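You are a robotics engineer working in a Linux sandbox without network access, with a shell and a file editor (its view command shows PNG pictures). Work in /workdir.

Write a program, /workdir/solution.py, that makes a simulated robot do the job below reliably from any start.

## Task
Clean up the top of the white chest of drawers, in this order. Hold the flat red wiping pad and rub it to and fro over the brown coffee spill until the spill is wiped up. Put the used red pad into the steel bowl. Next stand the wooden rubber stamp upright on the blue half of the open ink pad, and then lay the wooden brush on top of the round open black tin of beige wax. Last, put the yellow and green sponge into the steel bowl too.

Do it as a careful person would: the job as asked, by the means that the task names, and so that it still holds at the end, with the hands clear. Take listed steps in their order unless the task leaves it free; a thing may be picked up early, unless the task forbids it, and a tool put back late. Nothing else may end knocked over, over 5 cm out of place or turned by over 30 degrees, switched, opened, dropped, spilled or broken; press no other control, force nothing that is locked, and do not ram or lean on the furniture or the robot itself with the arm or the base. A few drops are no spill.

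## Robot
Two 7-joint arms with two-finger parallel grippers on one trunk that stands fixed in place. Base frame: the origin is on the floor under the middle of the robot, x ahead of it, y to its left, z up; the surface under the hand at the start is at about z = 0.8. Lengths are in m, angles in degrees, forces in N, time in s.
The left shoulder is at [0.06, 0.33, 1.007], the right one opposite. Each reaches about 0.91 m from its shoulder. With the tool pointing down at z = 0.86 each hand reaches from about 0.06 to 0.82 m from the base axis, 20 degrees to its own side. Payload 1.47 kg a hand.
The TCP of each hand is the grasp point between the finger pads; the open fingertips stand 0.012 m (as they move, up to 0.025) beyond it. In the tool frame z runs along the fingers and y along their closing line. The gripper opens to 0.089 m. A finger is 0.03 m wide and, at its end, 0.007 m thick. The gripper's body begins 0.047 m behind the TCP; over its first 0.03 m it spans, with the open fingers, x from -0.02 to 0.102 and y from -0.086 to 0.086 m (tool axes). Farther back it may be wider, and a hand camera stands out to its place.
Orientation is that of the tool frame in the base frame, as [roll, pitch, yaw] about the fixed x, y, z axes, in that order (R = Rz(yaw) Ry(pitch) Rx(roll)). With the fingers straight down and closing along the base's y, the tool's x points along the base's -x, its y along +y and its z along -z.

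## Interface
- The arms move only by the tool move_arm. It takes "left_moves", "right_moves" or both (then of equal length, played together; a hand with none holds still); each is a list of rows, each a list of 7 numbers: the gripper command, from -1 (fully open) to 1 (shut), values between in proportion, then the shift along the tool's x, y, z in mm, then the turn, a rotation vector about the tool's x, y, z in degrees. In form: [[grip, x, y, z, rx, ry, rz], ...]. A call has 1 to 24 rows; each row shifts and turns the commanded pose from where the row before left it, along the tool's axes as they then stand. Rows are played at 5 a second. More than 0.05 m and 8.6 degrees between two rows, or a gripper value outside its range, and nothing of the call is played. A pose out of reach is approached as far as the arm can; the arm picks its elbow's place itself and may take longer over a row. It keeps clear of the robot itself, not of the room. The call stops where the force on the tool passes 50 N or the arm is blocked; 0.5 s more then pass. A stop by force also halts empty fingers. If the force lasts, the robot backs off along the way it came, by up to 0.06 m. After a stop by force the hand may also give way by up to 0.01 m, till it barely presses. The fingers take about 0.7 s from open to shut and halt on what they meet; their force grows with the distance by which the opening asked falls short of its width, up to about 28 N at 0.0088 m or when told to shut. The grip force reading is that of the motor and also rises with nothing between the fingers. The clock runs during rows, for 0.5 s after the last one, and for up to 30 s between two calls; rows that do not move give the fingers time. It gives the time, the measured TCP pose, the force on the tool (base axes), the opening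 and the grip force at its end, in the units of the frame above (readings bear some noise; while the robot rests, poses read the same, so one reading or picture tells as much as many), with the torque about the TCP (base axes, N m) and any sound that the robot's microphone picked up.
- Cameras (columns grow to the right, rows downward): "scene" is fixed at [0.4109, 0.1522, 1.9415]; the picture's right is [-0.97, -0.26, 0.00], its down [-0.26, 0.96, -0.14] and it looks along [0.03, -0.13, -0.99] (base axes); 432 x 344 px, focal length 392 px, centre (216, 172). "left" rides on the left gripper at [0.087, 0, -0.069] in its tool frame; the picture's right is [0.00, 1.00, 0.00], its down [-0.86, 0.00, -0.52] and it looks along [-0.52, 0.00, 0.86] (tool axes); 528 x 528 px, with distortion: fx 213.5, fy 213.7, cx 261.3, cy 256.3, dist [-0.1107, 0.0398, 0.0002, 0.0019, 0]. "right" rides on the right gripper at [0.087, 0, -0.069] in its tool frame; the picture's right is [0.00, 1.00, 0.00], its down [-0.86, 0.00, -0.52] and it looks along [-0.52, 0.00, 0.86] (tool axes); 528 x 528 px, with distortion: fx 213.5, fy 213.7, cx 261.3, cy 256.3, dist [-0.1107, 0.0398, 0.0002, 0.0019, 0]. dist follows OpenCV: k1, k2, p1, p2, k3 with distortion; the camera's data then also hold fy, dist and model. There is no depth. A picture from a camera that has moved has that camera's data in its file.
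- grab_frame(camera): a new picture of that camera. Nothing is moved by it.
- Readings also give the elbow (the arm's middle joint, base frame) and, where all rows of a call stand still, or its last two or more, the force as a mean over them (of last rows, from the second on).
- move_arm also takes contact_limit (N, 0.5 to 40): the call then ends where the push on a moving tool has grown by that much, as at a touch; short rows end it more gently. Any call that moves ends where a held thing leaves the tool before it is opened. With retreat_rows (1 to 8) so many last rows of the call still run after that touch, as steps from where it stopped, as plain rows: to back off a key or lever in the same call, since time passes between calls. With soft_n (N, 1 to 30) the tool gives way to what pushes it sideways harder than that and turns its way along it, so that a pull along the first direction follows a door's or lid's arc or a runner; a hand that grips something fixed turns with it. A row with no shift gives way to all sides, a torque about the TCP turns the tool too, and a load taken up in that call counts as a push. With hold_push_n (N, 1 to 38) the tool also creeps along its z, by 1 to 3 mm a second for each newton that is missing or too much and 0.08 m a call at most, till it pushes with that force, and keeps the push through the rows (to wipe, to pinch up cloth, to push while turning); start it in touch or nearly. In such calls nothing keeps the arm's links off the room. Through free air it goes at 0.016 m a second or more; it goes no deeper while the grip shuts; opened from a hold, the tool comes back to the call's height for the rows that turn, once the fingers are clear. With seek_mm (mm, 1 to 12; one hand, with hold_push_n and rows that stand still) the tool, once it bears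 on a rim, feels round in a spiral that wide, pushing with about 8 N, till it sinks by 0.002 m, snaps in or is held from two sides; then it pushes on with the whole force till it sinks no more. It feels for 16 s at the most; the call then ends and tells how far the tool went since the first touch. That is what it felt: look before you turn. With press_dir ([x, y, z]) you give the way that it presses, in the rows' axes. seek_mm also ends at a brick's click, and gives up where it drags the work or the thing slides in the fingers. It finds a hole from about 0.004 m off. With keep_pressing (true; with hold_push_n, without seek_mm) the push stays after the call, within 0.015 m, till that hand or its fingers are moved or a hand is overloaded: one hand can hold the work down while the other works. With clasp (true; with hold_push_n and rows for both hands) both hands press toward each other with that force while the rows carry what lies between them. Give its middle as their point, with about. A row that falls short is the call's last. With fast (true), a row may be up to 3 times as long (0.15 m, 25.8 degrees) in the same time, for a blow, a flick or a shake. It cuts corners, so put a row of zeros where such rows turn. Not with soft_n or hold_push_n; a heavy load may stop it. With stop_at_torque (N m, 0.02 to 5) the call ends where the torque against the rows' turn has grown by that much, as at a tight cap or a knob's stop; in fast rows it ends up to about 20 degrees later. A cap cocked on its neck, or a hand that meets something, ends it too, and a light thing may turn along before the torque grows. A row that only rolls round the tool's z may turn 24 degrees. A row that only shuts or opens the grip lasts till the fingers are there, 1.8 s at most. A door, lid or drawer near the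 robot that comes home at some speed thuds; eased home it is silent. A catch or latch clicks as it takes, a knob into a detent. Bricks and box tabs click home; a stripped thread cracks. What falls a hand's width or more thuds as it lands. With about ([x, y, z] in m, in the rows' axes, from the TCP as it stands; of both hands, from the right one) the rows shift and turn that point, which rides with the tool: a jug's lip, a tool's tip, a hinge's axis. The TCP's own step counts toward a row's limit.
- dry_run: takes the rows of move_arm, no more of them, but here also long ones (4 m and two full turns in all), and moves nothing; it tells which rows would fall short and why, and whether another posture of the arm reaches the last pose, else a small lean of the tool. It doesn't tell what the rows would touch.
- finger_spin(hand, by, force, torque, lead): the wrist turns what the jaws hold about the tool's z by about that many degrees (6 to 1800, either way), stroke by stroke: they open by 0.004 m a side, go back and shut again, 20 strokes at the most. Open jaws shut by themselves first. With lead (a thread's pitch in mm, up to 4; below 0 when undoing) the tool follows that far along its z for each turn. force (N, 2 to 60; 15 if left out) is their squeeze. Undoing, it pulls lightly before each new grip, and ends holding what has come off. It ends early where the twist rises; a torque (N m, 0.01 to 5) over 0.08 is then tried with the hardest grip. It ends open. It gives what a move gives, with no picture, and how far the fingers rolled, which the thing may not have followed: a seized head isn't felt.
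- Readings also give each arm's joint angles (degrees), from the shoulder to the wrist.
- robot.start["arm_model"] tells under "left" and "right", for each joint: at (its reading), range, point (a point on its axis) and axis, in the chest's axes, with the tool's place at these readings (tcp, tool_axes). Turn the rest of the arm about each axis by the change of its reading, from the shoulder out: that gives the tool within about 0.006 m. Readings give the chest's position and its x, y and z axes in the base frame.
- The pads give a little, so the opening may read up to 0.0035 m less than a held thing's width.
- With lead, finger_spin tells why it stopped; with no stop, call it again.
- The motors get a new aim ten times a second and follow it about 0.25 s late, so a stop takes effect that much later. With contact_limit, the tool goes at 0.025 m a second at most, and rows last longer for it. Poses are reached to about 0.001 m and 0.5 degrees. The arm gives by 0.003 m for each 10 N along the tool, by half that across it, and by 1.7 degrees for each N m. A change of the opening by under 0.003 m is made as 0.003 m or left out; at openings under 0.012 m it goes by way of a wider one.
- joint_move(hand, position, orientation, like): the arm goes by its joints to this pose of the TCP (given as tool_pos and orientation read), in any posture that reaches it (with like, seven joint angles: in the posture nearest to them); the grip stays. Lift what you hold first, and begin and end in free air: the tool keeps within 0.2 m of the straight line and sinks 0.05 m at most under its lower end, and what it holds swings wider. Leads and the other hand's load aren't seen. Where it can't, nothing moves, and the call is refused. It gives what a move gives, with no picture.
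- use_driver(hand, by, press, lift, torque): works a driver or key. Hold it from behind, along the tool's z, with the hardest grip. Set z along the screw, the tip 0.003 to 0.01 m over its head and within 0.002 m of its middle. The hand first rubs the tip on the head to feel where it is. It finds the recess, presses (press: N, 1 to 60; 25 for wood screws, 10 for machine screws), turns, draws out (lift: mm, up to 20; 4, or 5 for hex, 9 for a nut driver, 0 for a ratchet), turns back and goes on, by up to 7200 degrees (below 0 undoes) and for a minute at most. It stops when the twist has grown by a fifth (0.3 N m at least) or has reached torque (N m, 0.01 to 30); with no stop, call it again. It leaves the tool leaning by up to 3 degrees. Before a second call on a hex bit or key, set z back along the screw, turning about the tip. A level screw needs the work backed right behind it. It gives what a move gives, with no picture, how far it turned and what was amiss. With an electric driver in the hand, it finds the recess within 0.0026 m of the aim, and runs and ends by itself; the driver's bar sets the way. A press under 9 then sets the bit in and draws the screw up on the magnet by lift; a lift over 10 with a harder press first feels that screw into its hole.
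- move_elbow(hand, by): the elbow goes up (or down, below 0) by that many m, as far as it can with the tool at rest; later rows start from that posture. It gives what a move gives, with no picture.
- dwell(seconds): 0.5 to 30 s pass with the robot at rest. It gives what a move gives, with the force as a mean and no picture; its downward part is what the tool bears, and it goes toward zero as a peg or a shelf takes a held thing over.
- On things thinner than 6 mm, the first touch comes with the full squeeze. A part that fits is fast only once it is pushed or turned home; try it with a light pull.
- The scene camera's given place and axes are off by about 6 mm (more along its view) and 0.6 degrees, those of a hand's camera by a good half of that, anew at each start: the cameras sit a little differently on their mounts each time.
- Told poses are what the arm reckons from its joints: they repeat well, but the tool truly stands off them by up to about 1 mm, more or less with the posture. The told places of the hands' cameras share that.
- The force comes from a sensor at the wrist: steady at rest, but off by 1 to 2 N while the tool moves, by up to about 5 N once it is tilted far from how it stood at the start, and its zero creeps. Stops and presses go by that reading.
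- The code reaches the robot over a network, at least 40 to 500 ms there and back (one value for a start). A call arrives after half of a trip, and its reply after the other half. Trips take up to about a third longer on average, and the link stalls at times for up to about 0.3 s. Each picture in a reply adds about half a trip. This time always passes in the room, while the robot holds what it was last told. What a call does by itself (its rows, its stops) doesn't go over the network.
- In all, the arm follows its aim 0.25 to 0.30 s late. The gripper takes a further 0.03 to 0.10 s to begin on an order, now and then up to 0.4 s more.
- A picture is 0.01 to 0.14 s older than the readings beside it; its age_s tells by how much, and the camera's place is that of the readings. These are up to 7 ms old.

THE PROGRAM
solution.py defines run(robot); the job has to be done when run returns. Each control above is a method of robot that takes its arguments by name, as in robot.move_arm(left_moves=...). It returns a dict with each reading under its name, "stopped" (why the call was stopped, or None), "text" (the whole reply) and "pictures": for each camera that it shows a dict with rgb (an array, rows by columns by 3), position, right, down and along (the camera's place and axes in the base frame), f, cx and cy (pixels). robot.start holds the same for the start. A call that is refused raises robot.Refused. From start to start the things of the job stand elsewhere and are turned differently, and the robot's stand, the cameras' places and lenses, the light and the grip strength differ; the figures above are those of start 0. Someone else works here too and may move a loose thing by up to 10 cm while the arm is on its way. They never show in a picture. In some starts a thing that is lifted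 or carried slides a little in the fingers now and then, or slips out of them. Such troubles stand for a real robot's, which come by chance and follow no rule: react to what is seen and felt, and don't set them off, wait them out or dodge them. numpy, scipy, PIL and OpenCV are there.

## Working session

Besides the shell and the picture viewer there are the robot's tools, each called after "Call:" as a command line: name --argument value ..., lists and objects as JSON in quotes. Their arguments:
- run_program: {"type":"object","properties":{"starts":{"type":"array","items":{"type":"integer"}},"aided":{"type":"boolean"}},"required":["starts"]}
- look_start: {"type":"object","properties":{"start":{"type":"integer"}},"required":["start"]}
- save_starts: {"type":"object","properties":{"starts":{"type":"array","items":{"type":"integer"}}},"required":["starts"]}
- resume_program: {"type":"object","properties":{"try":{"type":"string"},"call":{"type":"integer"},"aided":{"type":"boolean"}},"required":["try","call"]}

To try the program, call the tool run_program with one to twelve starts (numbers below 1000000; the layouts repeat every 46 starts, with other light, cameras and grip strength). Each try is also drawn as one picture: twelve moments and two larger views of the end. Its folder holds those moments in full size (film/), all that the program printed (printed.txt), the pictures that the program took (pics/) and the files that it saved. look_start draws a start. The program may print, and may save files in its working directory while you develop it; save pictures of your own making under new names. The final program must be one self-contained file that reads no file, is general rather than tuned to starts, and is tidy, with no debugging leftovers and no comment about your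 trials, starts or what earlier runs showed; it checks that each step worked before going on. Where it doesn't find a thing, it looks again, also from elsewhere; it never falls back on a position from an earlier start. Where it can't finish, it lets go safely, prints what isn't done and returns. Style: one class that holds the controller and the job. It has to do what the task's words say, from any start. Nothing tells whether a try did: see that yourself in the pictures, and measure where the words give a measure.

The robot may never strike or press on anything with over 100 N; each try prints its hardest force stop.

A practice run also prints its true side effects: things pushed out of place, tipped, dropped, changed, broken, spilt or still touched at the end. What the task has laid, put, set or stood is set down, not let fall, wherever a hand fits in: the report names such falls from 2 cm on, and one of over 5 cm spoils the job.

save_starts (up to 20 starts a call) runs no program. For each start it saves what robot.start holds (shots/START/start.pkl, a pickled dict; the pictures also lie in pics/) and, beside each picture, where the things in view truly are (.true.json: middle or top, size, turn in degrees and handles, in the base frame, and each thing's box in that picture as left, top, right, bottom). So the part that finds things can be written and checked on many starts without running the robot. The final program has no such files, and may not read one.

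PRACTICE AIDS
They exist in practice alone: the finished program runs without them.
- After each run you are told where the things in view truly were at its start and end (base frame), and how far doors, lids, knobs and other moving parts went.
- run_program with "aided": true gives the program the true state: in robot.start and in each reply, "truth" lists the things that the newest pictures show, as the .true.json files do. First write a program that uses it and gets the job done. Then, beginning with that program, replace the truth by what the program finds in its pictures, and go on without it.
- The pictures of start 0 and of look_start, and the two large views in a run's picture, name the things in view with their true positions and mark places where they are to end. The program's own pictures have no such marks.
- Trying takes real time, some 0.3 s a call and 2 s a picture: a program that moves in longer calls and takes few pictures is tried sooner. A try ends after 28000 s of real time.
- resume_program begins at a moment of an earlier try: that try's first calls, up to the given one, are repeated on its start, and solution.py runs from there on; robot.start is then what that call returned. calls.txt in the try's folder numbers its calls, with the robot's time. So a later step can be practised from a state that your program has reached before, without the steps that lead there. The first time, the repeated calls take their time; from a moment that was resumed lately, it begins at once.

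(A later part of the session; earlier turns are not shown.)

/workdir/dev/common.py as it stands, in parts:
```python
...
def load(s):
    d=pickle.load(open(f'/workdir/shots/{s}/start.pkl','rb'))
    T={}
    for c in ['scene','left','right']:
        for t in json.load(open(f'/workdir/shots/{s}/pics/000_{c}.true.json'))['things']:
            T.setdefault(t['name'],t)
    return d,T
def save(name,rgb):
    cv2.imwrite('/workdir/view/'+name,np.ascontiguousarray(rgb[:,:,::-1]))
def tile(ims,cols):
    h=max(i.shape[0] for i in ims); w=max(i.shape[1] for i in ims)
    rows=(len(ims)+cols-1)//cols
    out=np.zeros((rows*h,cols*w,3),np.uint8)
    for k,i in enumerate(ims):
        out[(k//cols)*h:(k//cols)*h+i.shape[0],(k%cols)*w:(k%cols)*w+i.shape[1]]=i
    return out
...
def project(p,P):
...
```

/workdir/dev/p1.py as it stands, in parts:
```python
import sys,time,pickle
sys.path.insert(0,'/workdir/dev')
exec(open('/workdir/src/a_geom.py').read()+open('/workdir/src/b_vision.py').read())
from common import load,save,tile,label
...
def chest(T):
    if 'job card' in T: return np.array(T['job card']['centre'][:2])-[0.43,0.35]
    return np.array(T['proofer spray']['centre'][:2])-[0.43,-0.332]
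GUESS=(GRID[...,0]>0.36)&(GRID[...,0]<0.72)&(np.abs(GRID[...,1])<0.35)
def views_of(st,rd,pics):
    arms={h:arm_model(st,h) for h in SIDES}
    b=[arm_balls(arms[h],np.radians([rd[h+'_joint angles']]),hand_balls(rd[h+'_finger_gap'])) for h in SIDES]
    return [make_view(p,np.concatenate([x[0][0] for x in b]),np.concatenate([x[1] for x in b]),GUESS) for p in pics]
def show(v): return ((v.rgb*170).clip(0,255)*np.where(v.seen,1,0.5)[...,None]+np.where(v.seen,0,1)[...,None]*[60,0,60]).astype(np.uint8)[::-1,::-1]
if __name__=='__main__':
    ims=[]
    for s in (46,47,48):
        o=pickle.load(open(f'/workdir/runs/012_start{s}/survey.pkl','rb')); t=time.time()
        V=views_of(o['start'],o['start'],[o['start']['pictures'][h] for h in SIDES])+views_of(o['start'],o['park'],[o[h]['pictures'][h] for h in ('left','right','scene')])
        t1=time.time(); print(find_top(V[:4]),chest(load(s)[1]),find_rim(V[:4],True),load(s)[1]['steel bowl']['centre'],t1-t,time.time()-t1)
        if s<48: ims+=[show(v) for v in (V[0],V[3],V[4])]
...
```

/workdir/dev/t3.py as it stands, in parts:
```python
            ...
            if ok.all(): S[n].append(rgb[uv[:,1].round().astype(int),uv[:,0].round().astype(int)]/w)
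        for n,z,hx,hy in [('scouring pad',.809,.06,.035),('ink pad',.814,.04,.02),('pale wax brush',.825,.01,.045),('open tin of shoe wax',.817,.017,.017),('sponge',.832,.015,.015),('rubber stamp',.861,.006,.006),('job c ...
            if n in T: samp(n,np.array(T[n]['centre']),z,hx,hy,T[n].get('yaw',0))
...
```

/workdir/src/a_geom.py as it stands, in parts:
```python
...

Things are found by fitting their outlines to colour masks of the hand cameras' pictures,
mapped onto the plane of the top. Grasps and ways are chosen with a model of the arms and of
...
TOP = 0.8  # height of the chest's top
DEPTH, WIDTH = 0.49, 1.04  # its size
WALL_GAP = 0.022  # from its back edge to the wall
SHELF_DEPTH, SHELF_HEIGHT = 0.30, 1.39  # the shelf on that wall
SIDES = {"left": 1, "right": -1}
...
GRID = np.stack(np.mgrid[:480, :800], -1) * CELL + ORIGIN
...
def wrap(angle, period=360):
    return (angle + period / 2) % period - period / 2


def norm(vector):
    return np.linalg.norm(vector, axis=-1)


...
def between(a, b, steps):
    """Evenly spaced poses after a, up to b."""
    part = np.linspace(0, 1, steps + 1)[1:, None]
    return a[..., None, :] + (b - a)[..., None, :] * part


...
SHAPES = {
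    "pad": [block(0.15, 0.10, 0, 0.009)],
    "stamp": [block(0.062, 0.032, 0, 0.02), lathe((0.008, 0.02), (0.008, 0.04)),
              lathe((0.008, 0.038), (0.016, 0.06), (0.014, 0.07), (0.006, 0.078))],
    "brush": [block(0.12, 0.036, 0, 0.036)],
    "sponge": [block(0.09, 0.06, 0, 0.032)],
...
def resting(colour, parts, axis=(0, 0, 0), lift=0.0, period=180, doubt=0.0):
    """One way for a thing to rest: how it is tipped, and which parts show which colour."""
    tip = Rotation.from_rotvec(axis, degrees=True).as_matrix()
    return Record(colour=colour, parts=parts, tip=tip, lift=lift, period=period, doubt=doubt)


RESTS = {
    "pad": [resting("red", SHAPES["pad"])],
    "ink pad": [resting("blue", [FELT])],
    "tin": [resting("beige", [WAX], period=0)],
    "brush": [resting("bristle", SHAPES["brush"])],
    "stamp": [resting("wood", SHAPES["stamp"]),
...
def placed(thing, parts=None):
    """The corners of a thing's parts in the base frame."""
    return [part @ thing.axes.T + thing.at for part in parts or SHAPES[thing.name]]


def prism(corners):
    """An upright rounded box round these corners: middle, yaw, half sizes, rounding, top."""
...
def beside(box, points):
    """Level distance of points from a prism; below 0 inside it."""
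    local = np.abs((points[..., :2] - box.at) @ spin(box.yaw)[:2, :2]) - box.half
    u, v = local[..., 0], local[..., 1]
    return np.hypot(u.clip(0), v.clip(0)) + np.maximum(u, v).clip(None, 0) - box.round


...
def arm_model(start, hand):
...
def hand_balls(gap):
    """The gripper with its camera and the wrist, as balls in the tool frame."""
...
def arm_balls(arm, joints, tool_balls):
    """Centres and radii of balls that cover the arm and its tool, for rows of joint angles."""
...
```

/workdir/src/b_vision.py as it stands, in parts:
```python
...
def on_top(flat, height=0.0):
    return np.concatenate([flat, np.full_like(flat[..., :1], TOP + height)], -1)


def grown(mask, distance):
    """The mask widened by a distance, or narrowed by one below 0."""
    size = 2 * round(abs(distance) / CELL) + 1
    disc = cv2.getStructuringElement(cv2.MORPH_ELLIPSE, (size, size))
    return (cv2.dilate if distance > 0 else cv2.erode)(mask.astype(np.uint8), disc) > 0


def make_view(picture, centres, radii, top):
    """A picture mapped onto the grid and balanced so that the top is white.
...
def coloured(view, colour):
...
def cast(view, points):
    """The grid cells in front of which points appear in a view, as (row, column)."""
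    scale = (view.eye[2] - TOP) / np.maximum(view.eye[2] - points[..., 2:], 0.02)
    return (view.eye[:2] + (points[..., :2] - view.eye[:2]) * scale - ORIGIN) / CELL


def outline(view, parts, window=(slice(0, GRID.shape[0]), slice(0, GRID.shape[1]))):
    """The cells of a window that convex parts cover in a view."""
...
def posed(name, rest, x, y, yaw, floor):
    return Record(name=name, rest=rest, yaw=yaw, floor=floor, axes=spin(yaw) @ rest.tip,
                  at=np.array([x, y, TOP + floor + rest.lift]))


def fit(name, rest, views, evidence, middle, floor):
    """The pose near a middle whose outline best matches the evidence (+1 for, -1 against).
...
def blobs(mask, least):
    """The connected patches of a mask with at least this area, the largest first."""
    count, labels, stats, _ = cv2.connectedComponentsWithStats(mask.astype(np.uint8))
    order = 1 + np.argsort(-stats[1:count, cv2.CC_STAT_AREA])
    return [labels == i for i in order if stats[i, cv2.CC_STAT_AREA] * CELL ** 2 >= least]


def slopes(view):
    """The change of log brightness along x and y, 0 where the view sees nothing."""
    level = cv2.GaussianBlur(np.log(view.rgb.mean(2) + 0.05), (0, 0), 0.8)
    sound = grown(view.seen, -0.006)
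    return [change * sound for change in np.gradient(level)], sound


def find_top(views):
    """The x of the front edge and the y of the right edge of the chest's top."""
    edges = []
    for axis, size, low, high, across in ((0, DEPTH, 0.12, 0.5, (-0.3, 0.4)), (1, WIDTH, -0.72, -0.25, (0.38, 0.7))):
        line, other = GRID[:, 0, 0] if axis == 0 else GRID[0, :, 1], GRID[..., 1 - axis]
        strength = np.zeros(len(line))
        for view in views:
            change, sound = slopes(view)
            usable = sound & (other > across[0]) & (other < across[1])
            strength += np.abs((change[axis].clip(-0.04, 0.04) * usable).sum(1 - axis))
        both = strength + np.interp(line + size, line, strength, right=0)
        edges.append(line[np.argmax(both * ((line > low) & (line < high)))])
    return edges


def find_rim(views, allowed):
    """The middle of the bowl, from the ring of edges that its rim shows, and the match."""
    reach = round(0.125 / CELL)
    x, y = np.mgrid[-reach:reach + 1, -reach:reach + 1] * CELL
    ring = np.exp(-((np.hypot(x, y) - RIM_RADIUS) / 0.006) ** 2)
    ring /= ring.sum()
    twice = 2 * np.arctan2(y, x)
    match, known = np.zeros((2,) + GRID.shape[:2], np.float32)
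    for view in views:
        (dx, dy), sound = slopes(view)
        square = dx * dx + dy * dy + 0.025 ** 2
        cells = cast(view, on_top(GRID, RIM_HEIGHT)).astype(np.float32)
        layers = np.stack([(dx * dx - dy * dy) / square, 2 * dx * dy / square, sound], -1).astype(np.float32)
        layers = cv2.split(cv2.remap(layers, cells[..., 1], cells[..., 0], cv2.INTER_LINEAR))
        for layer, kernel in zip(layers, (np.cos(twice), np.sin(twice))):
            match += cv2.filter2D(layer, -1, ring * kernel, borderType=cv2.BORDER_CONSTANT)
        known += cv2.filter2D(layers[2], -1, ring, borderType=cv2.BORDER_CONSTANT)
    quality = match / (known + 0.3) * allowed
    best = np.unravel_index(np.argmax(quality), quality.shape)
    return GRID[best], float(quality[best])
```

View /workdir/view/m.png

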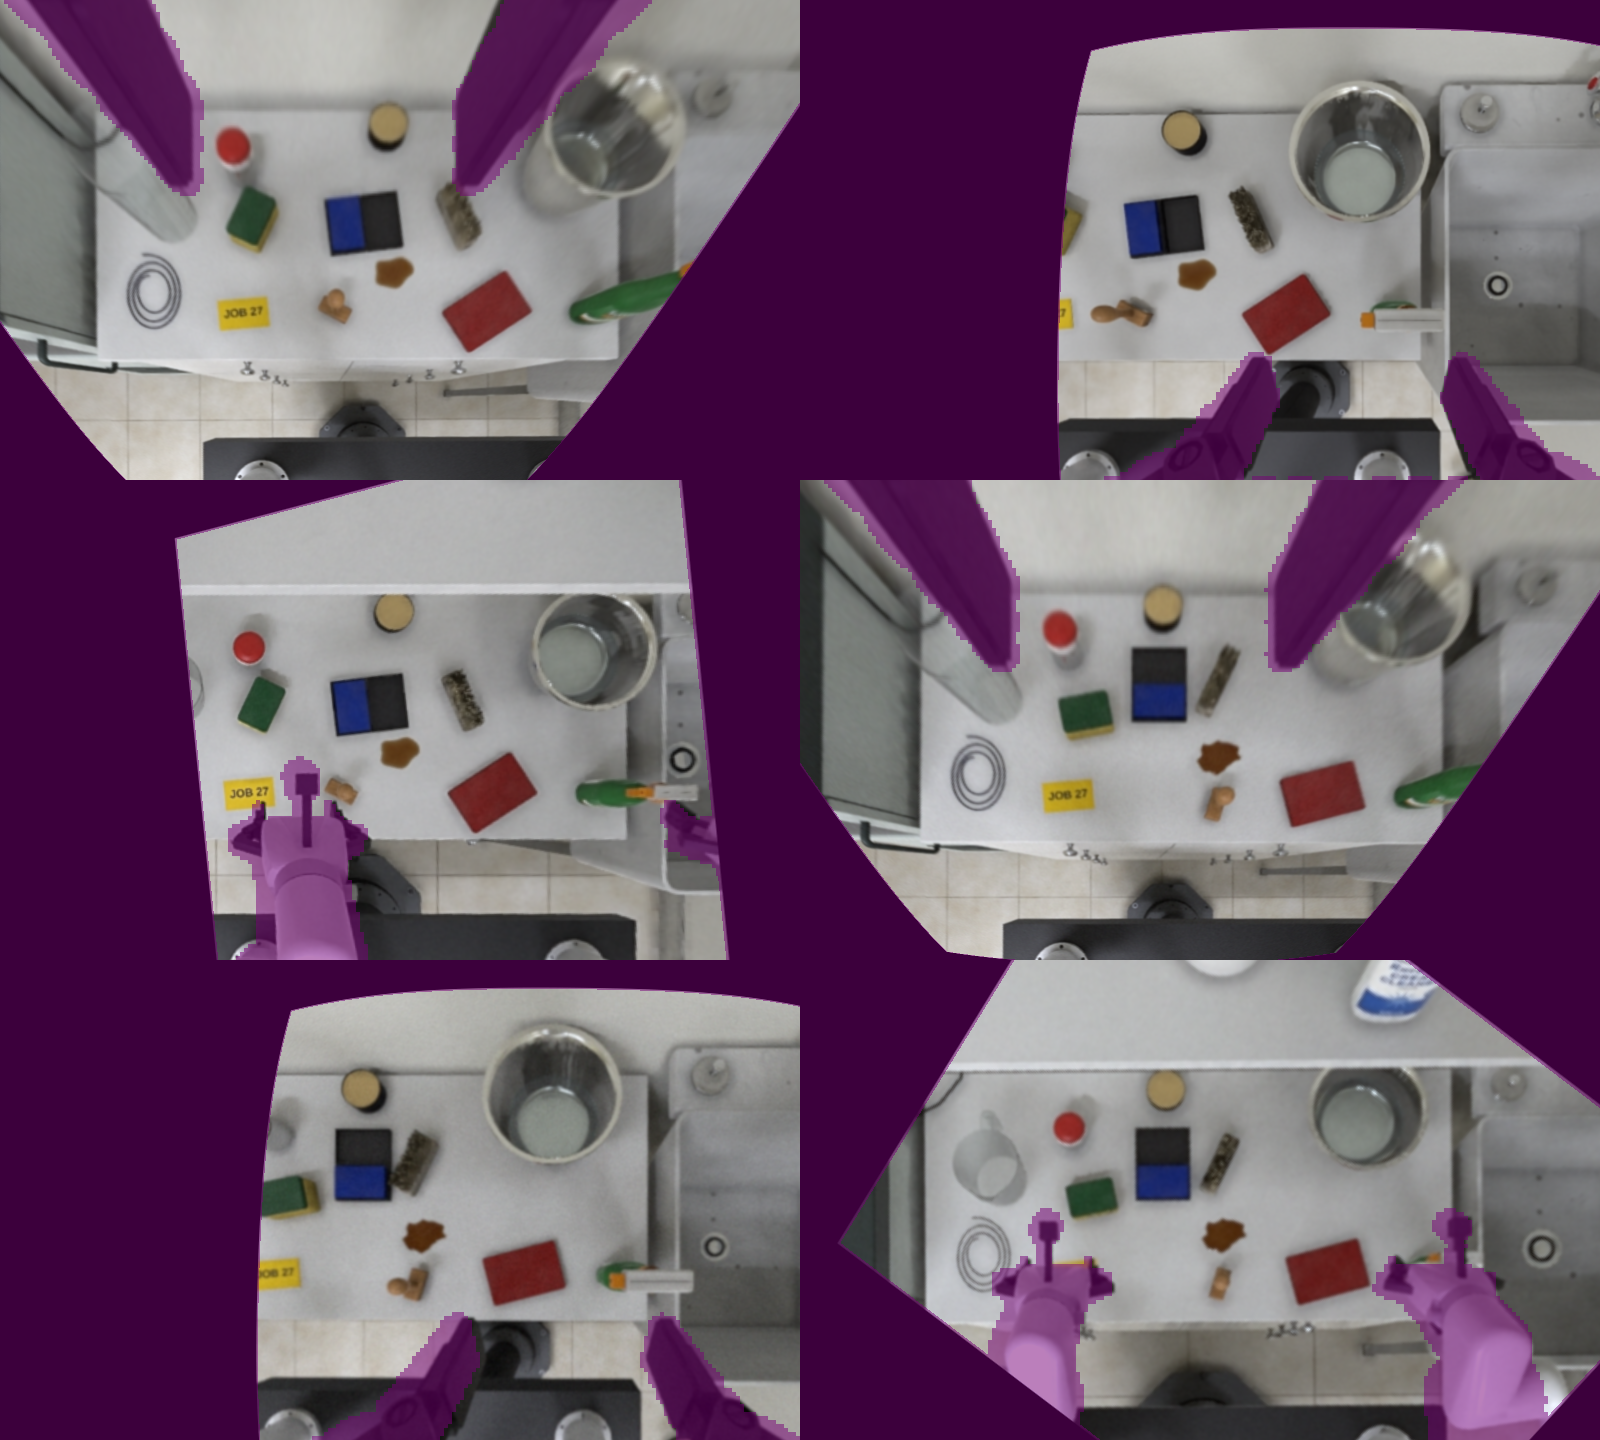

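```bash
cd /workdir/src && sed -i 's/^WALL_GAP = 0.022 /WALL_GAP = 0.02 /' a_geom.py && cat > c_see.py <<'EOF'

class Cleaner:
    """The controller and the job."""

    def __init__(self, robot):
        self.robot = robot
        self.now = robot.start
        self.arms = {hand: arm_model(robot.start, hand) for hand in SIDES}
        self.grip = {hand: -1.0 for hand in SIDES}
        self.held = {hand: None for hand in SIDES}
        self.things = {}
        self.clutter = []
        self.spill = np.zeros(GRID.shape[:2], bool)
        self.top = (np.abs(GRID[..., 0] - 0.55) < 0.2) & (np.abs(GRID[..., 1]) < 0.35)
        self.front = self.right = self.wall = self.left = None

    # ------------------------------------------------------------ seeing

    def view_of(self, picture):
        balls = [arm_balls(self.arms[hand], self.joints(hand)[None], self.tool_balls(hand)) for hand in SIDES]
        return make_view(picture, np.concatenate([centres[0] for centres, _ in balls]),
                         np.concatenate([radii for _, radii in balls]), self.top)

    def look(self, *cameras):
        return [self.view_of(self.robot.grab_frame(camera=camera)["pictures"][camera]) for camera in cameras]

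    def inset(self, points):
        """How far points lie inside the edges of the top."""
        x, y = points[..., 0], points[..., 1]
        return np.minimum(np.minimum(x - self.front, self.front + DEPTH - x), np.minimum(y - self.right, self.left - y))

    def covered(self, view, names):
        """The cells that these things hide in a view."""
        return outline(view, [part for name in names if name in self.things for part in placed(self.things[name])]) > 0

    def floor_under(self, name, spot):
        """The height of what a loose thing at this spot rests on."""
        floor = 0.0
        if name in ("stamp", "brush", "sponge"):
            for support in {"ink pad", "tin"} & self.things.keys():
                box = prism(placed(self.things[support])[0])
                if beside(box, spot) < 0:
                    floor = box.top - TOP
        return floor

    def find(self, name, views):
        """The best match for a thing in these views, or None."""
        if name == "bowl":
            middle, quality = find_rim(views, self.inset(GRID) > 0.04)
            bowl = posed(name, resting(None, SHAPES[name]), *middle, 0.0, 0.0)
            bowl.quality = quality
            return bowl if quality > 0.22 else None
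        near_top = self.inset(GRID) > -0.12
        fronts = [other for other in ("stamp", "brush", "sponge") if other != name]
        blanks = [(self.covered(view, fronts), grown(self.covered(view, ["bowl"]), 0.006)) for view in views]
        found = []
        for rest in RESTS[name]:
            if any(thing.quality > 0.85 - rest.doubt for thing in found):
                break
            evidence, middles = [], []
            height = (np.concatenate(rest.parts) @ rest.tip.T)[:, 2].mean() + rest.lift
            for view, (front, bowl) in zip(views, blanks):
                mask = coloured(view, rest.colour) & near_top & ~bowl
                evidence.append(mask.astype(np.int8) - (view.seen & ~mask & ~front & ~bowl))
                solid = grown(grown(grown(mask, 0.002), -0.006), 0.004)
                for blob in blobs(solid, 0.0005)[:4]:
                    middle = GRID[blob].mean(0)
                    middle += (view.eye[:2] - middle) * height / (view.eye[2] - TOP)
                    if self.inset(middle) > -0.01 and all(norm(middle - other) > 0.02 for other in middles):
                        middles.append(middle)
            for middle in middles:
                thing = fit(name, rest, views, evidence, middle, self.floor_under(name, middle))
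                if thing.shown > 0.3 and thing.quality + rest.doubt > 0.5:
                    found.append(thing)
        thing = max(found, key=lambda match: match.quality, default=None)
        if thing and name == "ink pad":
            sides = [posed(name, thing.rest, *thing.at[:2], thing.yaw + turn, 0.0) for turn in (0, 180)]
            best = min(sides, key=lambda side: self.lid_brightness(side, views))
            thing.yaw, thing.axes = best.yaw, best.axes
        return thing

    @staticmethod
    def lid_brightness(ink_pad, views):
        values = [view.hsv[2][(outline(view, placed(ink_pad)[1:]) > 0) & view.seen] for view in views]
        return np.concatenate(values + [np.full(50, 0.6)]).mean()

    def find_clutter(self, views):
        """Prisms round whatever else stands up from the top, by how it shifts between views."""
        top = self.inset(GRID) > 0.012
        odd, bare = [], []
        for view in views:
            known = grown(self.covered(view, self.things), 0.012)
            usable = view.seen & ~known
            oddness = strangeness(view, usable & top)
            odd.append(usable & np.where(top, oddness > 1, view.hsv[1] > 0.4))
            bare.append(usable & top & (oddness < 0.8))
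        flat = ~grown(np.any(bare, 0), -0.006) & top
        height = np.zeros(GRID.shape[:2])[::2, ::2]
        footed = np.ones(height.shape, bool)
        for level in np.arange(0.01, 0.3, 0.01):
            votes, against, raised = np.zeros((3,) + height.shape, np.uint8)
            for view, is_odd, is_bare in zip(views, odd, bare):
                cells = cast(view, on_top(GRID[::2, ::2], level)).astype(np.float32)
                kind = cv2.remap((is_odd + 2 * is_bare + 4 * (is_odd & ~flat)).astype(np.uint8),
                                 cells[..., 1], cells[..., 0], cv2.INTER_NEAREST)
                votes, against, raised = votes + (kind & 1), against + (kind >> 1 & 1), raised + (kind >> 2)
            solid = grown(grown((votes >= 2) & (raised >= 2) & (against == 0), -0.004), 0.004)
            height[solid & top[::2, ::2]] = level
        return height

EOF
cat >> b_vision.py <<'EOF'

def strangeness(view, usable):
    """How far each cell is from the smoothly shaded white of the top; over 1 is something else."""
    x, y = (GRID[::4, ::4, i].ravel() for i in (0, 1))
    terms = np.stack([x ** i * y ** j for i in range(4) for j in range(4 - i)], -1)
    logs = np.log(cv2.GaussianBlur(view.rgb, (0, 0), 1.5) + 0.02)
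    samples, usable = logs[::4, ::4].reshape(-1, 3), usable[::4, ::4].ravel()
    plain = usable & (np.abs(samples).max(1) < 0.25)
    for limit in (0.1, 0.05, 0.03, 0.03):
        shading = terms @ np.linalg.lstsq(terms[plain], samples[plain], rcond=None)[0]
        plain = usable & (np.abs(samples - shading).max(1) < limit)
    rest = logs - cv2.resize(shading.reshape(len(GRID) // 4, -1, 3).astype(np.float32), GRID.shape[1::-1])
    grey = rest.mean(2)
    return np.hypot(grey / 0.06, norm(rest - grey[..., None]) / 0.025)

EOF
cat > ../dev/p2.py <<'EOF'
import sys,time,pickle
sys.path.insert(0,'/workdir/dev')
exec(''.join(open('/workdir/src/'+f).read() for f in ('a_geom.py','b_vision.py','c_see.py')))
from common import load,save,tile,label
np.set_printoptions(precision=3,suppress=True,linewidth=200)
NAMES={'bowl':'steel bowl','pad':'scouring pad','ink pad':'ink pad','tin':'open tin of shoe wax','sponge':'sponge','stamp':'rubber stamp','brush':'pale wax brush'}
class C(Cleaner):
    def joints(s,h): return np.radians(s.now[h+'_joint angles'])
    def tool_balls(s,h): return hand_balls(s.now[h+'_finger_gap'])
def mk(st): return C(Record(start=st))
def settop(c,V):
    c.front,c.right=find_top(V); c.wall=c.front+DEPTH+WALL_GAP; c.left=c.right+WIDTH; c.top=c.inset(GRID)>0
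def show(v): return ((v.rgb*170).clip(0,255)*np.where(v.seen,1,0.5)[...,None]+np.where(v.seen,0,1)[...,None]*[60,0,60]).astype(np.uint8)[::-1,::-1]
def report(c,V,T):
    out=''
    for n,tn in NAMES.items():
        t=c.find(n,V)
        if t is None: out+=f' | {n} NONE'; continue
        c.things[n]=t
        if tn not in T: out+=f' | {n} ? {t.quality:.2f}'; continue
        e=norm(t.at[:2]-T[tn]['centre'][:2])*1000
        dy=wrap(t.yaw-T[tn]['yaw']+(90 if n in('brush','pad') else 0),360 if n=='ink pad' else 180) if n in('brush','stamp','ink pad','pad') and 'yaw' in T[tn] else 0
        up=RESTS.get(n,[t.rest]).index(t.rest) if n=='bowl' else [r is t.rest for r in RESTS[n]].index(True)
        out+=f' | {n[:3]} {e:2.0f} {dy:3.0f} {t.quality:.2f}'+('!' if e>9 or abs(dy)>8 or up else ' ')
    return out
if __name__=='__main__':
    for s in range(60):
        d,T=load(s); c=mk(d); t=time.time()
        V=[c.view_of(d['pictures'][h]) for h in SIDES]; settop(c,V)
        print(f'{s:2d} {c.front:.3f} {c.right:.3f}',report(c,V,T),f'{time.time()-t:.1f}')
EOF
cd ../dev; python3 p2.py
```

```text
 0 0.184 -0.402  | bow 780   0 0.22! | pad  1 -90 0.89! | ink  6  -0 0.95  | tin NONE | spo  2   0 0.88  | sta  2  -0 0.78  | bru  8  -4 0.72  0.4
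 1 0.192 -0.448  | bowl NONE | pad  4 -89 0.89! | ink  1  -0 0.94  | tin NONE | spo  2   0 0.90  | sta  2  -8 0.78! | bru  3   5 0.79  0.3
 2 0.282 -0.454  | bow 10   0 0.40! | pad  6  90 0.92! | ink  8   0 0.98  | tin  1   0 0.85  | spo  5   0 0.95  | sta  6 -10 0.81! | bru  8  -4 0.72  0.3
 3 0.184 -0.434  | bow  1   0 0.43  | pad  3  88 0.90! | ink  3  -1 0.92  | tin NONE | spo  5   0 0.93  | sta  2 -11 0.77! | bru  2  -3 0.72  0.3
 4 0.190 -0.450  | bowl NONE | pad  3  89 0.91! | ink  1  -2 0.89  | tin NONE | spo  3   0 0.86  | sta  2  13 0.77! | bru  6  -2 0.72  0.4
 5 0.192 -0.504  | bowl NONE | pad  3 -90 0.88! | ink pad NONE | tin NONE | spo  4   0 0.82  | sta  8  -6 0.72  | bru 10   2 0.79! 0.3
 6 0.178 -0.444  | bow 17   0 0.37! | pad  8 -90 0.94! | ink  8   2 0.95  | tin NONE | spo  6   0 0.85  | sta  7   4 0.77  | bru  5  -1 0.73  0.4
 7 0.180 -0.402  | bowl NONE | pad  8 -90 0.92! | ink  6  -1 0.96  | tin  4   0 0.97  | spo  5   0 0.96  | sta  6  -4 0.81  | brush NONE 0.3
 8 0.284 -0.454  | bow  8   0 0.39  | pad  6 -89 0.90! | ink  7  -0 0.95  | tin  4   0 0.88  | spo  5   0 0.93  | sta  4 -16 0.75! | bru 12   2 0.83! 0.3
 9 0.244 -0.446  | bow  4   0 0.42  | pad  4 -88 0.87! | ink  2   1 0.96  | tin  5   0 0.95  | spo  3   0 0.93  | sta  5  -9 0.77! | bru  6   6 0.67  0.4
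10 0.202 -0.502  | bow  0   0 0.44  | pad  3  89 0.91! | ink  4  -3 0.93  | tin NONE | spo 673   0 0.57! | sta  4   5 0.71  | bru  5   1 0.72  0.4
11 0.280 -0.450  | bow  7   0 0.32  | pad  7 -88 0.89! | ink  2   0 0.94  | tin  8   0 0.98  | spo  0   0 0.87  | sta  3  -3 0.77  | bru  5   7 0.78  0.4
12 0.284 -0.404  | bow  5   0 0.35  | pad  2  90 0.89! | ink  6  -1 0.92  | tin  3   0 0.90  | spo  4   0 0.83  | sta  4   2 0.72  | bru  7  -1 0.80  0.4
13 0.182 -0.450  | bowl NONE | pad  3 -90 0.89! | ink pad NONE | tin NONE | spo  3   0 0.66  | sta  7  13 0.66! | bru  2  -3 0.77  0.3
14 0.188 -0.402  | bowl NONE | pad  2 -89 0.89! | ink  3  -2 0.96  | tin NONE | spo  3   0 0.90  | sta  3  -5 0.77  | bru  5   3 0.73  0.3
15 0.288 -0.450  | bow  9   0 0.42! | pad  4 -90 0.90! | ink  3   1 0.92  | tin  5   0 0.87  | spo  3   0 0.94  | sta  2   8 0.75  | bru  8   6 0.73  0.3
16 0.192 -0.506  | bowl NONE | pad  3  90 0.91! | ink  4  -1 0.86  | tin NONE | spo  4   0 0.88  | sta  3  -4 0.76  | bru  6   3 0.78  0.3
17 0.238 -0.460  | bow  2   0 0.38  | pad  5  88 0.91! | ink  2   1 0.99  | tin  9   0 0.82  | spo  3   0 0.91  | sta  1   0 0.70  | bru  4   0 0.75  0.4
18 0.284 -0.450  | bow  5   0 0.39  | pad  3  89 0.88! | ink  9   1 0.88! | tin  1   0 0.89  | spo  3   0 0.93  | sta  3  -3 0.73  | bru  7   9 0.68! 0.4
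19 0.190 -0.408  | bowl NONE | pad  5  89 0.91! | ink 10  -0 0.93! | tin NONE | spo  3   0 0.91  | sta  3   9 0.75! | bru  7   2 0.76  0.4
20 0.184 -0.448  | bow 13   0 0.27! | pad  1 -90 0.91! | ink  6   1 0.96  | tin NONE | spo  2   0 0.96  | sta  3  -7 0.75  | brush NONE 0.3
21 0.186 -0.508  | bowl NONE | pad  1 -90 0.89! | ink  2  -0 0.99  | tin NONE | spo 675   0 0.55! | sta  1   3 0.75  | bru  3  -2 0.74  0.3
22 0.288 -0.492  | bow  2   0 0.31  | pad  4 -88 0.81! | ink  9  -1 0.92  | tin  4   0 0.84  | spo 10   0 0.75! | sta  4   7 0.71  | bru  6   1 0.74  0.3
23 0.286 -0.412  | bow  7   0 0.40  | pad  2  90 0.90! | ink  3   0 0.80  | tin 13   0 0.86! | spo  6   0 0.89  | sta  2   7 0.77  | bru  6  -4 0.85  0.3
24 0.192 -0.450  | bow 15   0 0.23! | pad  2  90 0.90! | ink  0  -0 0.97  | tin NONE | spo  4   0 0.96  | sta  2   2 0.77  | bru  3   7 0.69  0.4
25 0.244 -0.446  | bow 10   0 0.48! | pad  4 -89 0.90! | ink 12   4 0.84! | tin  7   0 0.94  | spo 12   0 0.77! | sta  8 -19 0.73! | bru  8   6 0.66  0.3
26 0.182 -0.398  | bowl NONE | pad  2 -90 0.88! | ink pad NONE | tin NONE | spo  9   0 0.85! | sta  4   7 0.75  | bru  8  -6 0.81  0.4
27 0.292 -0.508  | bow  5   0 0.46  | pad  2 -88 0.90! | ink  7  -2 0.93  | tin  4   0 0.73  | spo  3   0 0.86  | sta  2  -2 0.79  | bru  2  -5 0.77  0.3
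28 0.286 -0.452  | bow  5   0 0.39  | pad  2 -90 0.90! | ink  4   0 0.93  | tin  1   0 0.68  | spo  3   0 0.91  | sta  1  10 0.77! | bru  5  -1 0.73  0.3
29 0.188 -0.448  | bowl NONE | pad  3 -89 0.88! | ink pad NONE | tin NONE | spo  2   0 0.86  | sta  5   6 0.72  | bru  3   4 0.80  0.4
30 0.186 -0.504  | bow  9   0 0.46! | pad  1 -89 0.91! | ink  6  -0 0.98  | tin  7   0 0.91  | spo  3   0 0.98  | sta  2  13 0.80! | bru  0   4 0.76  0.3
31 0.186 -0.452  | bow  1   0 0.43  | pad  4 -90 0.88! | ink  7  -0 0.95  | tin NONE | spo  3   0 0.87  | sta  4   3 0.75  | bru  3   8 0.78  0.3
32 0.178 -0.396  | bowl NONE | pad  1 -90 0.89! | ink  5   0 0.92  | tin NONE | spo  7   0 0.82  | sta  4   6 0.75  | bru  7  -0 0.79  0.4
33 0.188 -0.454  | bow  8   0 0.36  | pad  2  90 0.89! | ink  5   0 0.95  | tin NONE | spo  1   0 0.84  | sta  3   9 0.72! | brush NONE 0.4
34 0.284 -0.450  | bow  6   0 0.40  | pad  7  87 0.88! | ink  8   0 0.95  | tin  2   0 0.85  | spo  2   0 0.94  | sta  1   4 0.74  | bru 10   4 0.73! 0.3
35 0.190 -0.442  | bowl NONE | pad  7  90 0.91! | ink  5   1 0.85  | tin NONE | spo  5   0 0.92  | sta  5   0 0.71  | bru  8   0 0.68  0.3
36 0.288 -0.450  | bow  7   0 0.41  | pad  2 -89 0.90! | ink  6   0 0.86  | tin  1   0 0.83  | spo  3   0 0.89  | sta  4  -8 0.78! | bru  4   3 0.71  0.3
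37 0.286 -0.454  | bow  6   0 0.39  | pad  4 -90 0.88! | ink  3   1 0.91  | tin  3   0 0.84  | spo  2   0 0.91  | sta  2  -7 0.76  | bru  4   2 0.76  0.3
38 0.184 -0.508  | bowl NONE | pad  0  89 0.89! | ink  4  -6 0.83  | tin NONE | spo  5   0 0.87  | sta  1  -6 0.70  | bru  8   2 0.76  0.4
39 0.282 -0.456  | bow  5   0 0.39  | pad  4  88 0.91! | ink 13   2 0.78! | tin 13   0 0.93! | spo  6   0 0.78  | sta  5  12 0.74! | bru  8   2 0.75  0.4
40 0.286 -0.442  | bow  5   0 0.46  | pad  4  90 0.90! | ink  5   0 0.88  | tin  6   0 0.91  | spo  2   0 0.93  | sta  1  -1 0.78  | bru  3   2 0.75  0.4
41 0.184 -0.456  | bow  8   0 0.39  | pad  6  89 0.92! | ink  9  -2 0.99  | tin NONE | spo  6   0 0.96  | sta  4   7 0.75  | bru 13  -4 0.68! 0.3
42 0.188 -0.452  | bow 13   0 0.25! | pad  3  90 0.89! | ink  4  -0 0.89  | tin NONE | spo  5   0 0.84  | sta  5  -2 0.75  | bru  7   0 0.71  0.4
43 0.342 -0.394  | bow  2   0 0.36  | pad  2  89 0.89! | ink  4   2 0.97  | tin  2   0 0.93  | spo  5   0 0.90  | sta  4  16 0.73! | bru  2  -3 0.78  0.3
44 0.186 -0.398  | bowl NONE | pad  3 -88 0.86! | ink  2   0 0.97  | tin NONE | spo  3   0 0.92  | sta  1   0 0.74  | bru  9   2 0.79! 0.4
45 0.284 -0.394  | bow  6   0 0.33  | pad  4  90 0.90! | ink  8  -1 0.97  | tin  5   0 0.87  | spo  8   0 0.87  | sta  9   3 0.75  | bru  8  -1 0.76  0.4
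46 0.188 -0.398  | bow 797   0 0.22! | pad  4 -87 0.89! | ink  2   0 0.97  | tin NONE | spo  3   0 0.90  | sta  2  -4 0.78  | bru  7  -4 0.78  0.5
47 0.186 -0.444  | bowl NONE | pad  2  90 0.86! | ink  2   0 0.82  | tin NONE | spo  1   0 0.86  | sta  1  -3 0.72  | bru  5   4 0.69  0.3
48 0.282 -0.450  | bow  4   0 0.40  | pad  2  88 0.88! | ink 11   0 0.91! | tin  8   0 0.80  | spo  6   0 0.88  | sta  2  -9 0.76! | bru  6  -7 0.75  0.3
49 0.284 -0.452  | bow  9   0 0.38! | pad  3 -90 0.87! | ink  7  -2 0.91  | tin  4   0 0.81  | spo  1   0 0.92  | sta  2 -12 0.76! | bru  3  -1 0.70  0.4
50 0.186 -0.454  | bowl NONE | pad  3 -90 0.91! | ink  5   0 0.99  | tin NONE | spo  4   0 0.87  | sta  4   6 0.76  | bru  5   0 0.73  0.4
51 0.190 -0.494  | bowl NONE | pad  4 -90 0.90! | ink pad NONE | tin NONE | spo  6   0 0.93  | sta  6  -6 0.77  | bru  9   5 0.78! 0.3
52 0.184 -0.460  | bow 10   0 0.37! | pad  6 -90 0.89! | ink  6  -0 0.86  | tin NONE | spo  3   0 0.85  | sta  3   2 0.72  | bru  8   1 0.75  0.4
53 0.172 -0.402  | bowl NONE | pad  7 -90 0.92! | ink 14  -1 0.76! | tin  4   0 0.87  | spo  8   0 0.91  | sta  6  -4 0.79  | brush NONE 0.3
54 0.284 -0.458  | bow  4   0 0.46  | pad  1  89 0.89! | ink  9  -1 0.91! | tin  4   0 0.82  | spo  7   0 0.66  | sta  3  -9 0.64! | bru  7   1 0.89  0.4
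55 0.240 -0.456  | bow  5   0 0.43  | pad  6  90 0.92! | ink  3   1 0.90  | tin  2   0 0.87  | spo  2   0 0.68  | sta  5  -4 0.77  | bru  3   6 0.75  0.4
56 0.288 -0.506  | bow 11   0 0.42! | pad  3 -90 0.90! | ink  4   0 0.94  | tin  8   0 0.88  | spo  2   0 0.83  | sta  3   8 0.70  | bru  8  -4 0.70  0.4
57 0.284 -0.454  | bow  4   0 0.36  | pad  3 -88 0.87! | ink  3   2 0.88  | tin  6   0 0.95  | spo  2   0 0.79  | sta  0  -1 0.73  | bru  6   8 0.77  0.4
58 0.288 -0.402  | bow 11   0 0.35! | pad  2  90 0.90! | ink  5   2 0.91  | tin 11   0 0.78! | spo  3   0 0.80  | sta  3  12 0.70! | bru  3   2 0.73  0.4
59 0.286 -0.450  | bow  6   0 0.43  | pad  2  87 0.89! | ink 10  -0 0.95! | tin  4   0 0.94  | spo  5   0 0.88  | sta  6   8 0.74  | bru  9  -3 0.73! 0.3
```

```bash
cd /workdir/src && python3 - <<'EOF'
s=open('b_vision.py').read()
a=s.index('def find_top'); b=s.index('def find_rim')
s=s[:a]+'''def find_top(views):
    """The x of the front edge and the y of the right edge of the chest's top.

    They are where two straight edges lie the size of the top apart, with plain white between.
    """
    edges = []
    for axis, size, across in ((0, DEPTH, (-0.3, 0.4)), (1, WIDTH, (0.36, 0.7))):
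        line, other = GRID[:, 0, 0] if axis == 0 else GRID[0, :, 1], GRID[..., 1 - axis]
        edge, white, known = np.zeros((3, len(line)))
        for view in views:
            change, sound = slopes(view)
            usable = sound & (other > across[0]) & (other < across[1])
            edge += np.abs((change[axis].clip(-0.04, 0.04) * usable).sum(1 - axis))
            white += (usable & (view.hsv[1] < 0.07) & (np.abs(view.hsv[2] - 1) < 0.2)).sum(1 - axis)
            known += usable.sum(1 - axis)
        span = round(size / CELL)
        plain = np.convolve(white / (known + 1), np.ones(span) / span, "valid")[:-1]
        edges.append(float(line[np.argmax(np.sqrt(edge[:-span] * edge[span:]) * plain ** 4)]))
    return edges


'''+s[b:]
open('b_vision.py','w').write(s)
EOF
cd ../dev; sed -i "s/(90 if n in('brush','pad') else 0)/(90 if n=='brush' else 0)/" p2.py; cat > p3.py <<'EOF'
from p2 import *
def chest(T):
    if 'job card' in T: return np.array(T['job card']['centre'][:2])-[0.43,0.35]
    return np.array(T['proofer spray']['centre'][:2])-[0.43,-0.332]
E=[]
for s in range(60):
    d,T=load(s); c=mk(d); V=[c.view_of(d['pictures'][h]) for h in SIDES]; settop(c,V)
    E.append(np.array([c.front,c.right])-chest(T)-[0.34,-0.4])
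print((np.array(E).T*1000).round())
ims=[]
for s in (46,47,48,49):
    o=pickle.load(open(f'/workdir/runs/012_start{s}/survey.pkl','rb')); c=mk(o['start']); T=load(s)[1]
    V=[c.view_of(o['start']['pictures'][h]) for h in SIDES]; c.now=o['park']; V+=[c.view_of(o[h]['pictures'][h]) for h in SIDES]
    settop(c,V); print(c.front,c.right,report(c,V,T)); t=time.time()
    H=c.find_clutter(V); print(time.time()-t)
    im=cv2.applyColorMap((H/0.25*255).clip(0,255).astype(np.uint8),cv2.COLORMAP_JET)[::-1,::-1,::-1]
    row=[im]+[cv2.cvtColor((strangeness(v,v.seen&c.top)*80*v.seen).clip(0,255).astype(np.uint8)[::-2,::-2],cv2.COLOR_GRAY2RGB) for v in V[:3]]
    ims+=row
save('m.png',tile(ims,4))
EOF
python3 p3.py
```

```text
[[-156.   -0.    0.    0. -100.   -0. -110. -108. -104.    4.  -88.   42.   -4.  -12. -102.    0.    0.   -2.   -4.    0.   -0.   -8.   -2.   -2.  -98.    4. -158.    2.   -2.    4.    6.   -0.
  -162.  -18.   -6.    4.   -2.   -2.   -8.   -6.    8.   -6.   -2.    2.    2.   -6.    4.   -2.   -8.   -6.   -6.    6.    4.  -14.    2.   -2.    0.    2.    0.   -2.]
 [  -2.    2.   -4.   16.    0.   -2.   24.   -2.   -4.    0.   -2.    0.   -4.    0.   -2.    0.   -6.  -12.    0.   -8.    2.   -8.    8.   44.    2.    4.    2.   -8.   -2.    2.   -4.   -2.
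     4.   -4.    0.  -24.    0.   -4.   -8.   -6.    8.   -6.   -2.    6.    2.    8.    4.    6.    0.   -2.   -4.    6.  -10.   -2.   -8.   -4.   -6.   -2.   -2.    0.]]
0.33999999999999997 -0.4  | bow  3   0 0.46  | pad  3   0 0.89  | ink  3   0 0.95  | tin  3   0 0.90  | spo  0   0 0.92  | sta  1   7 0.75  | bru  3  -3 0.76 
0.44292521476745605
0.33999999999999997 -0.448  | bow  5   0 0.41  | pad  3  -0 0.87  | ink  2   0 0.77  | tin  2   0 0.74  | spo  1   0 0.81  | sta  3 -16 0.72! | bru  4   0 0.70 
0.4583771228790283
0.28800000000000003 -0.45  | bow  3   0 0.44  | pad  2   1 0.87  | ink  7  -0 0.82  | tin  3   0 0.81  | spo  5   0 0.85  | sta  1 -10 0.72! | bru  3  -0 0.74 
0.5062081813812256
0.29400000000000004 -0.454  | bow  8   0 0.43  | pad  2  -2 0.87  | ink  6  -1 0.90  | tin  4   0 0.84  | spo  2   0 0.92  | sta  1 -11 0.73! | bru  1   0 0.69 
0.4557034969329834
```

View /workdir/view/m.png

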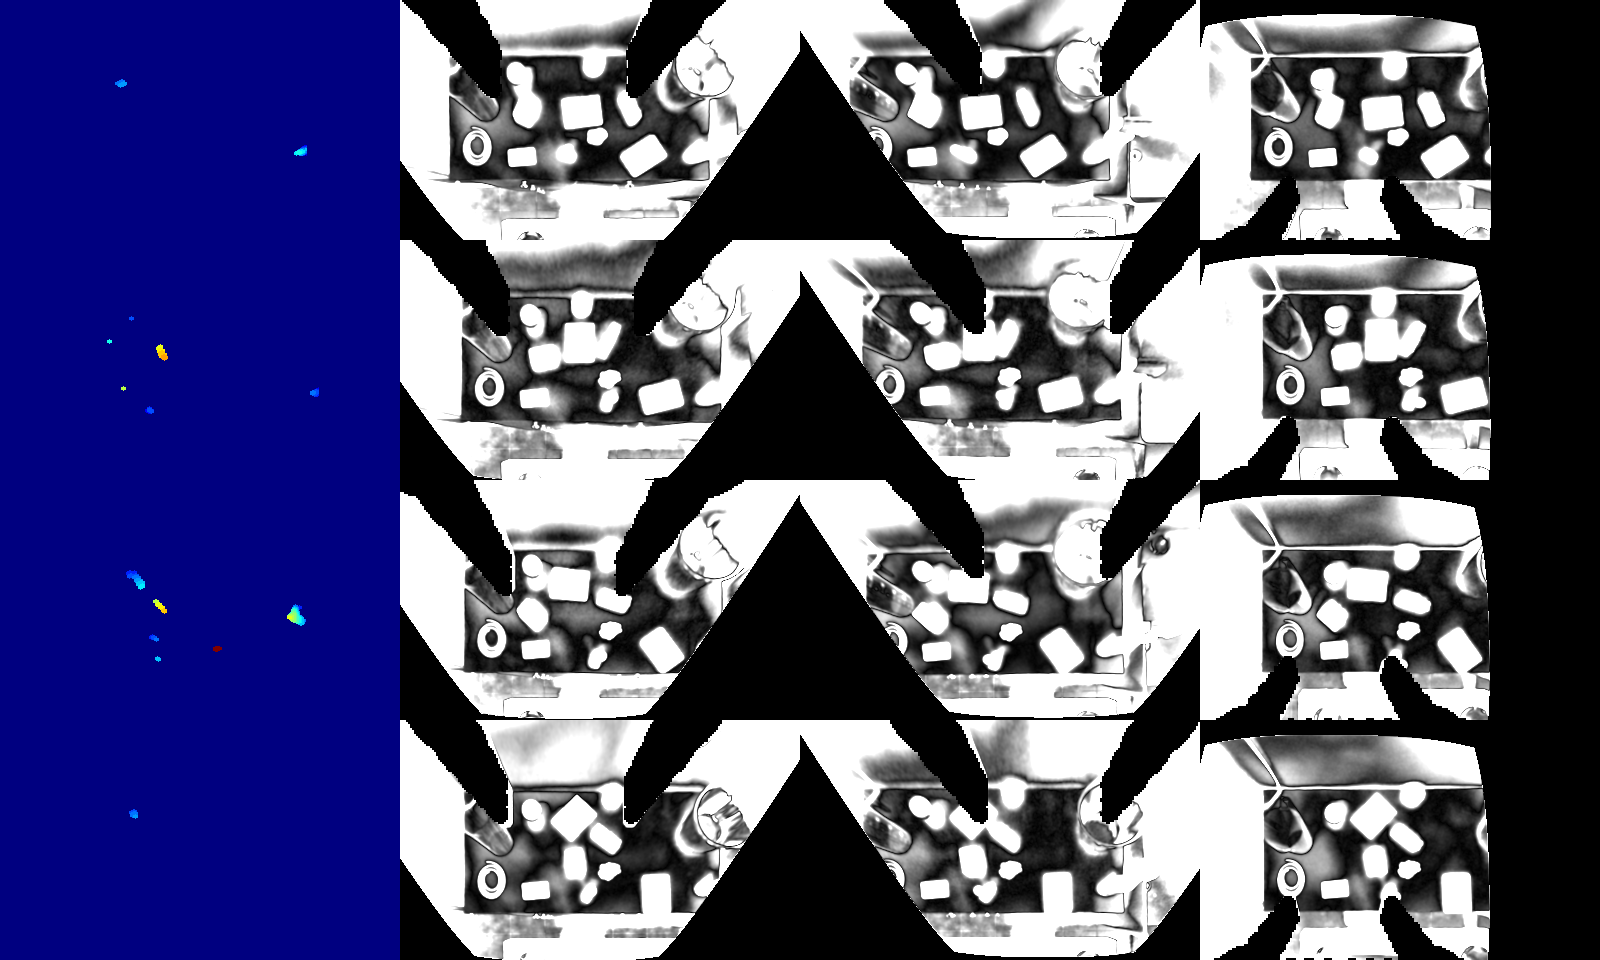

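```bash
cd /workdir/dev; cat > p4.py <<'EOF'
from p2 import *
from common import project
def chest(T):
    if 'job card' in T: return np.array(T['job card']['centre'][:2])-[0.43,0.35]
    return np.array(T['proofer spray']['centre'][:2])-[0.43,-0.332]
D=[]
for s in range(46):
    d,T=load(s); o=chest(T)
    D.append([norm(np.array(T[n]['centre'][:2])-o-[0.635,0.49]) if n in T else 9 for n in ('sponge','rubber stamp','ink pad')]+[norm(np.array(T[n]['centre'][:2])-o-[0.71,0.35]) if n in T else 9 for n in ('sponge','rubber stamp','ink pad')]+[norm(np.array(T['scouring pad']['centre'][:2])-T['proofer spray']['centre'][:2]) if 'proofer spray' in T else 9])
print(np.sort(np.array(D),0)[:6])
ims=[]
for s in (46,48):
    o=pickle.load(open(f'/workdir/runs/012_start{s}/survey.pkl','rb')); c0=chest(load(s)[1])
    for p,P,w in [(o['start']['pictures']['left'],[.66,.45,.86],70),(o['start']['pictures']['right'],[.66,.45,.86],70),(o['left']['pictures']['left'],[.66,.45,.86],100),(o['start']['pictures']['right'],[.43,-.33,.93],80)]:
        u,v=project(p,np.array(P)+[*c0,0]).astype(int)
        im=cv2.copyMakeBorder(p['rgb'],w,w,w,w,0)[v:v+2*w,u:u+2*w].astype(float); m=np.median(im,(0,1))
        if P[1]>0: im=(im/m-0.6)*380
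        ims.append(cv2.resize(im.clip(0,255).astype(np.uint8),(400,400),interpolation=cv2.INTER_CUBIC))
save('m.png',tile(ims,4))
EOF
python3 p4.py
```

```text
[[0.132 0.156 0.206 0.09  0.074 0.093 0.12 ]
 [0.137 0.211 0.226 0.097 0.096 0.099 0.12 ]
 [0.138 0.219 0.245 0.099 0.144 0.099 0.145]
 [0.148 0.228 0.25  0.102 0.216 0.114 0.146]
 [0.151 0.291 0.255 0.107 0.224 0.125 0.151]
 [0.153 0.303 0.256 0.109 0.253 0.132 0.153]]
```

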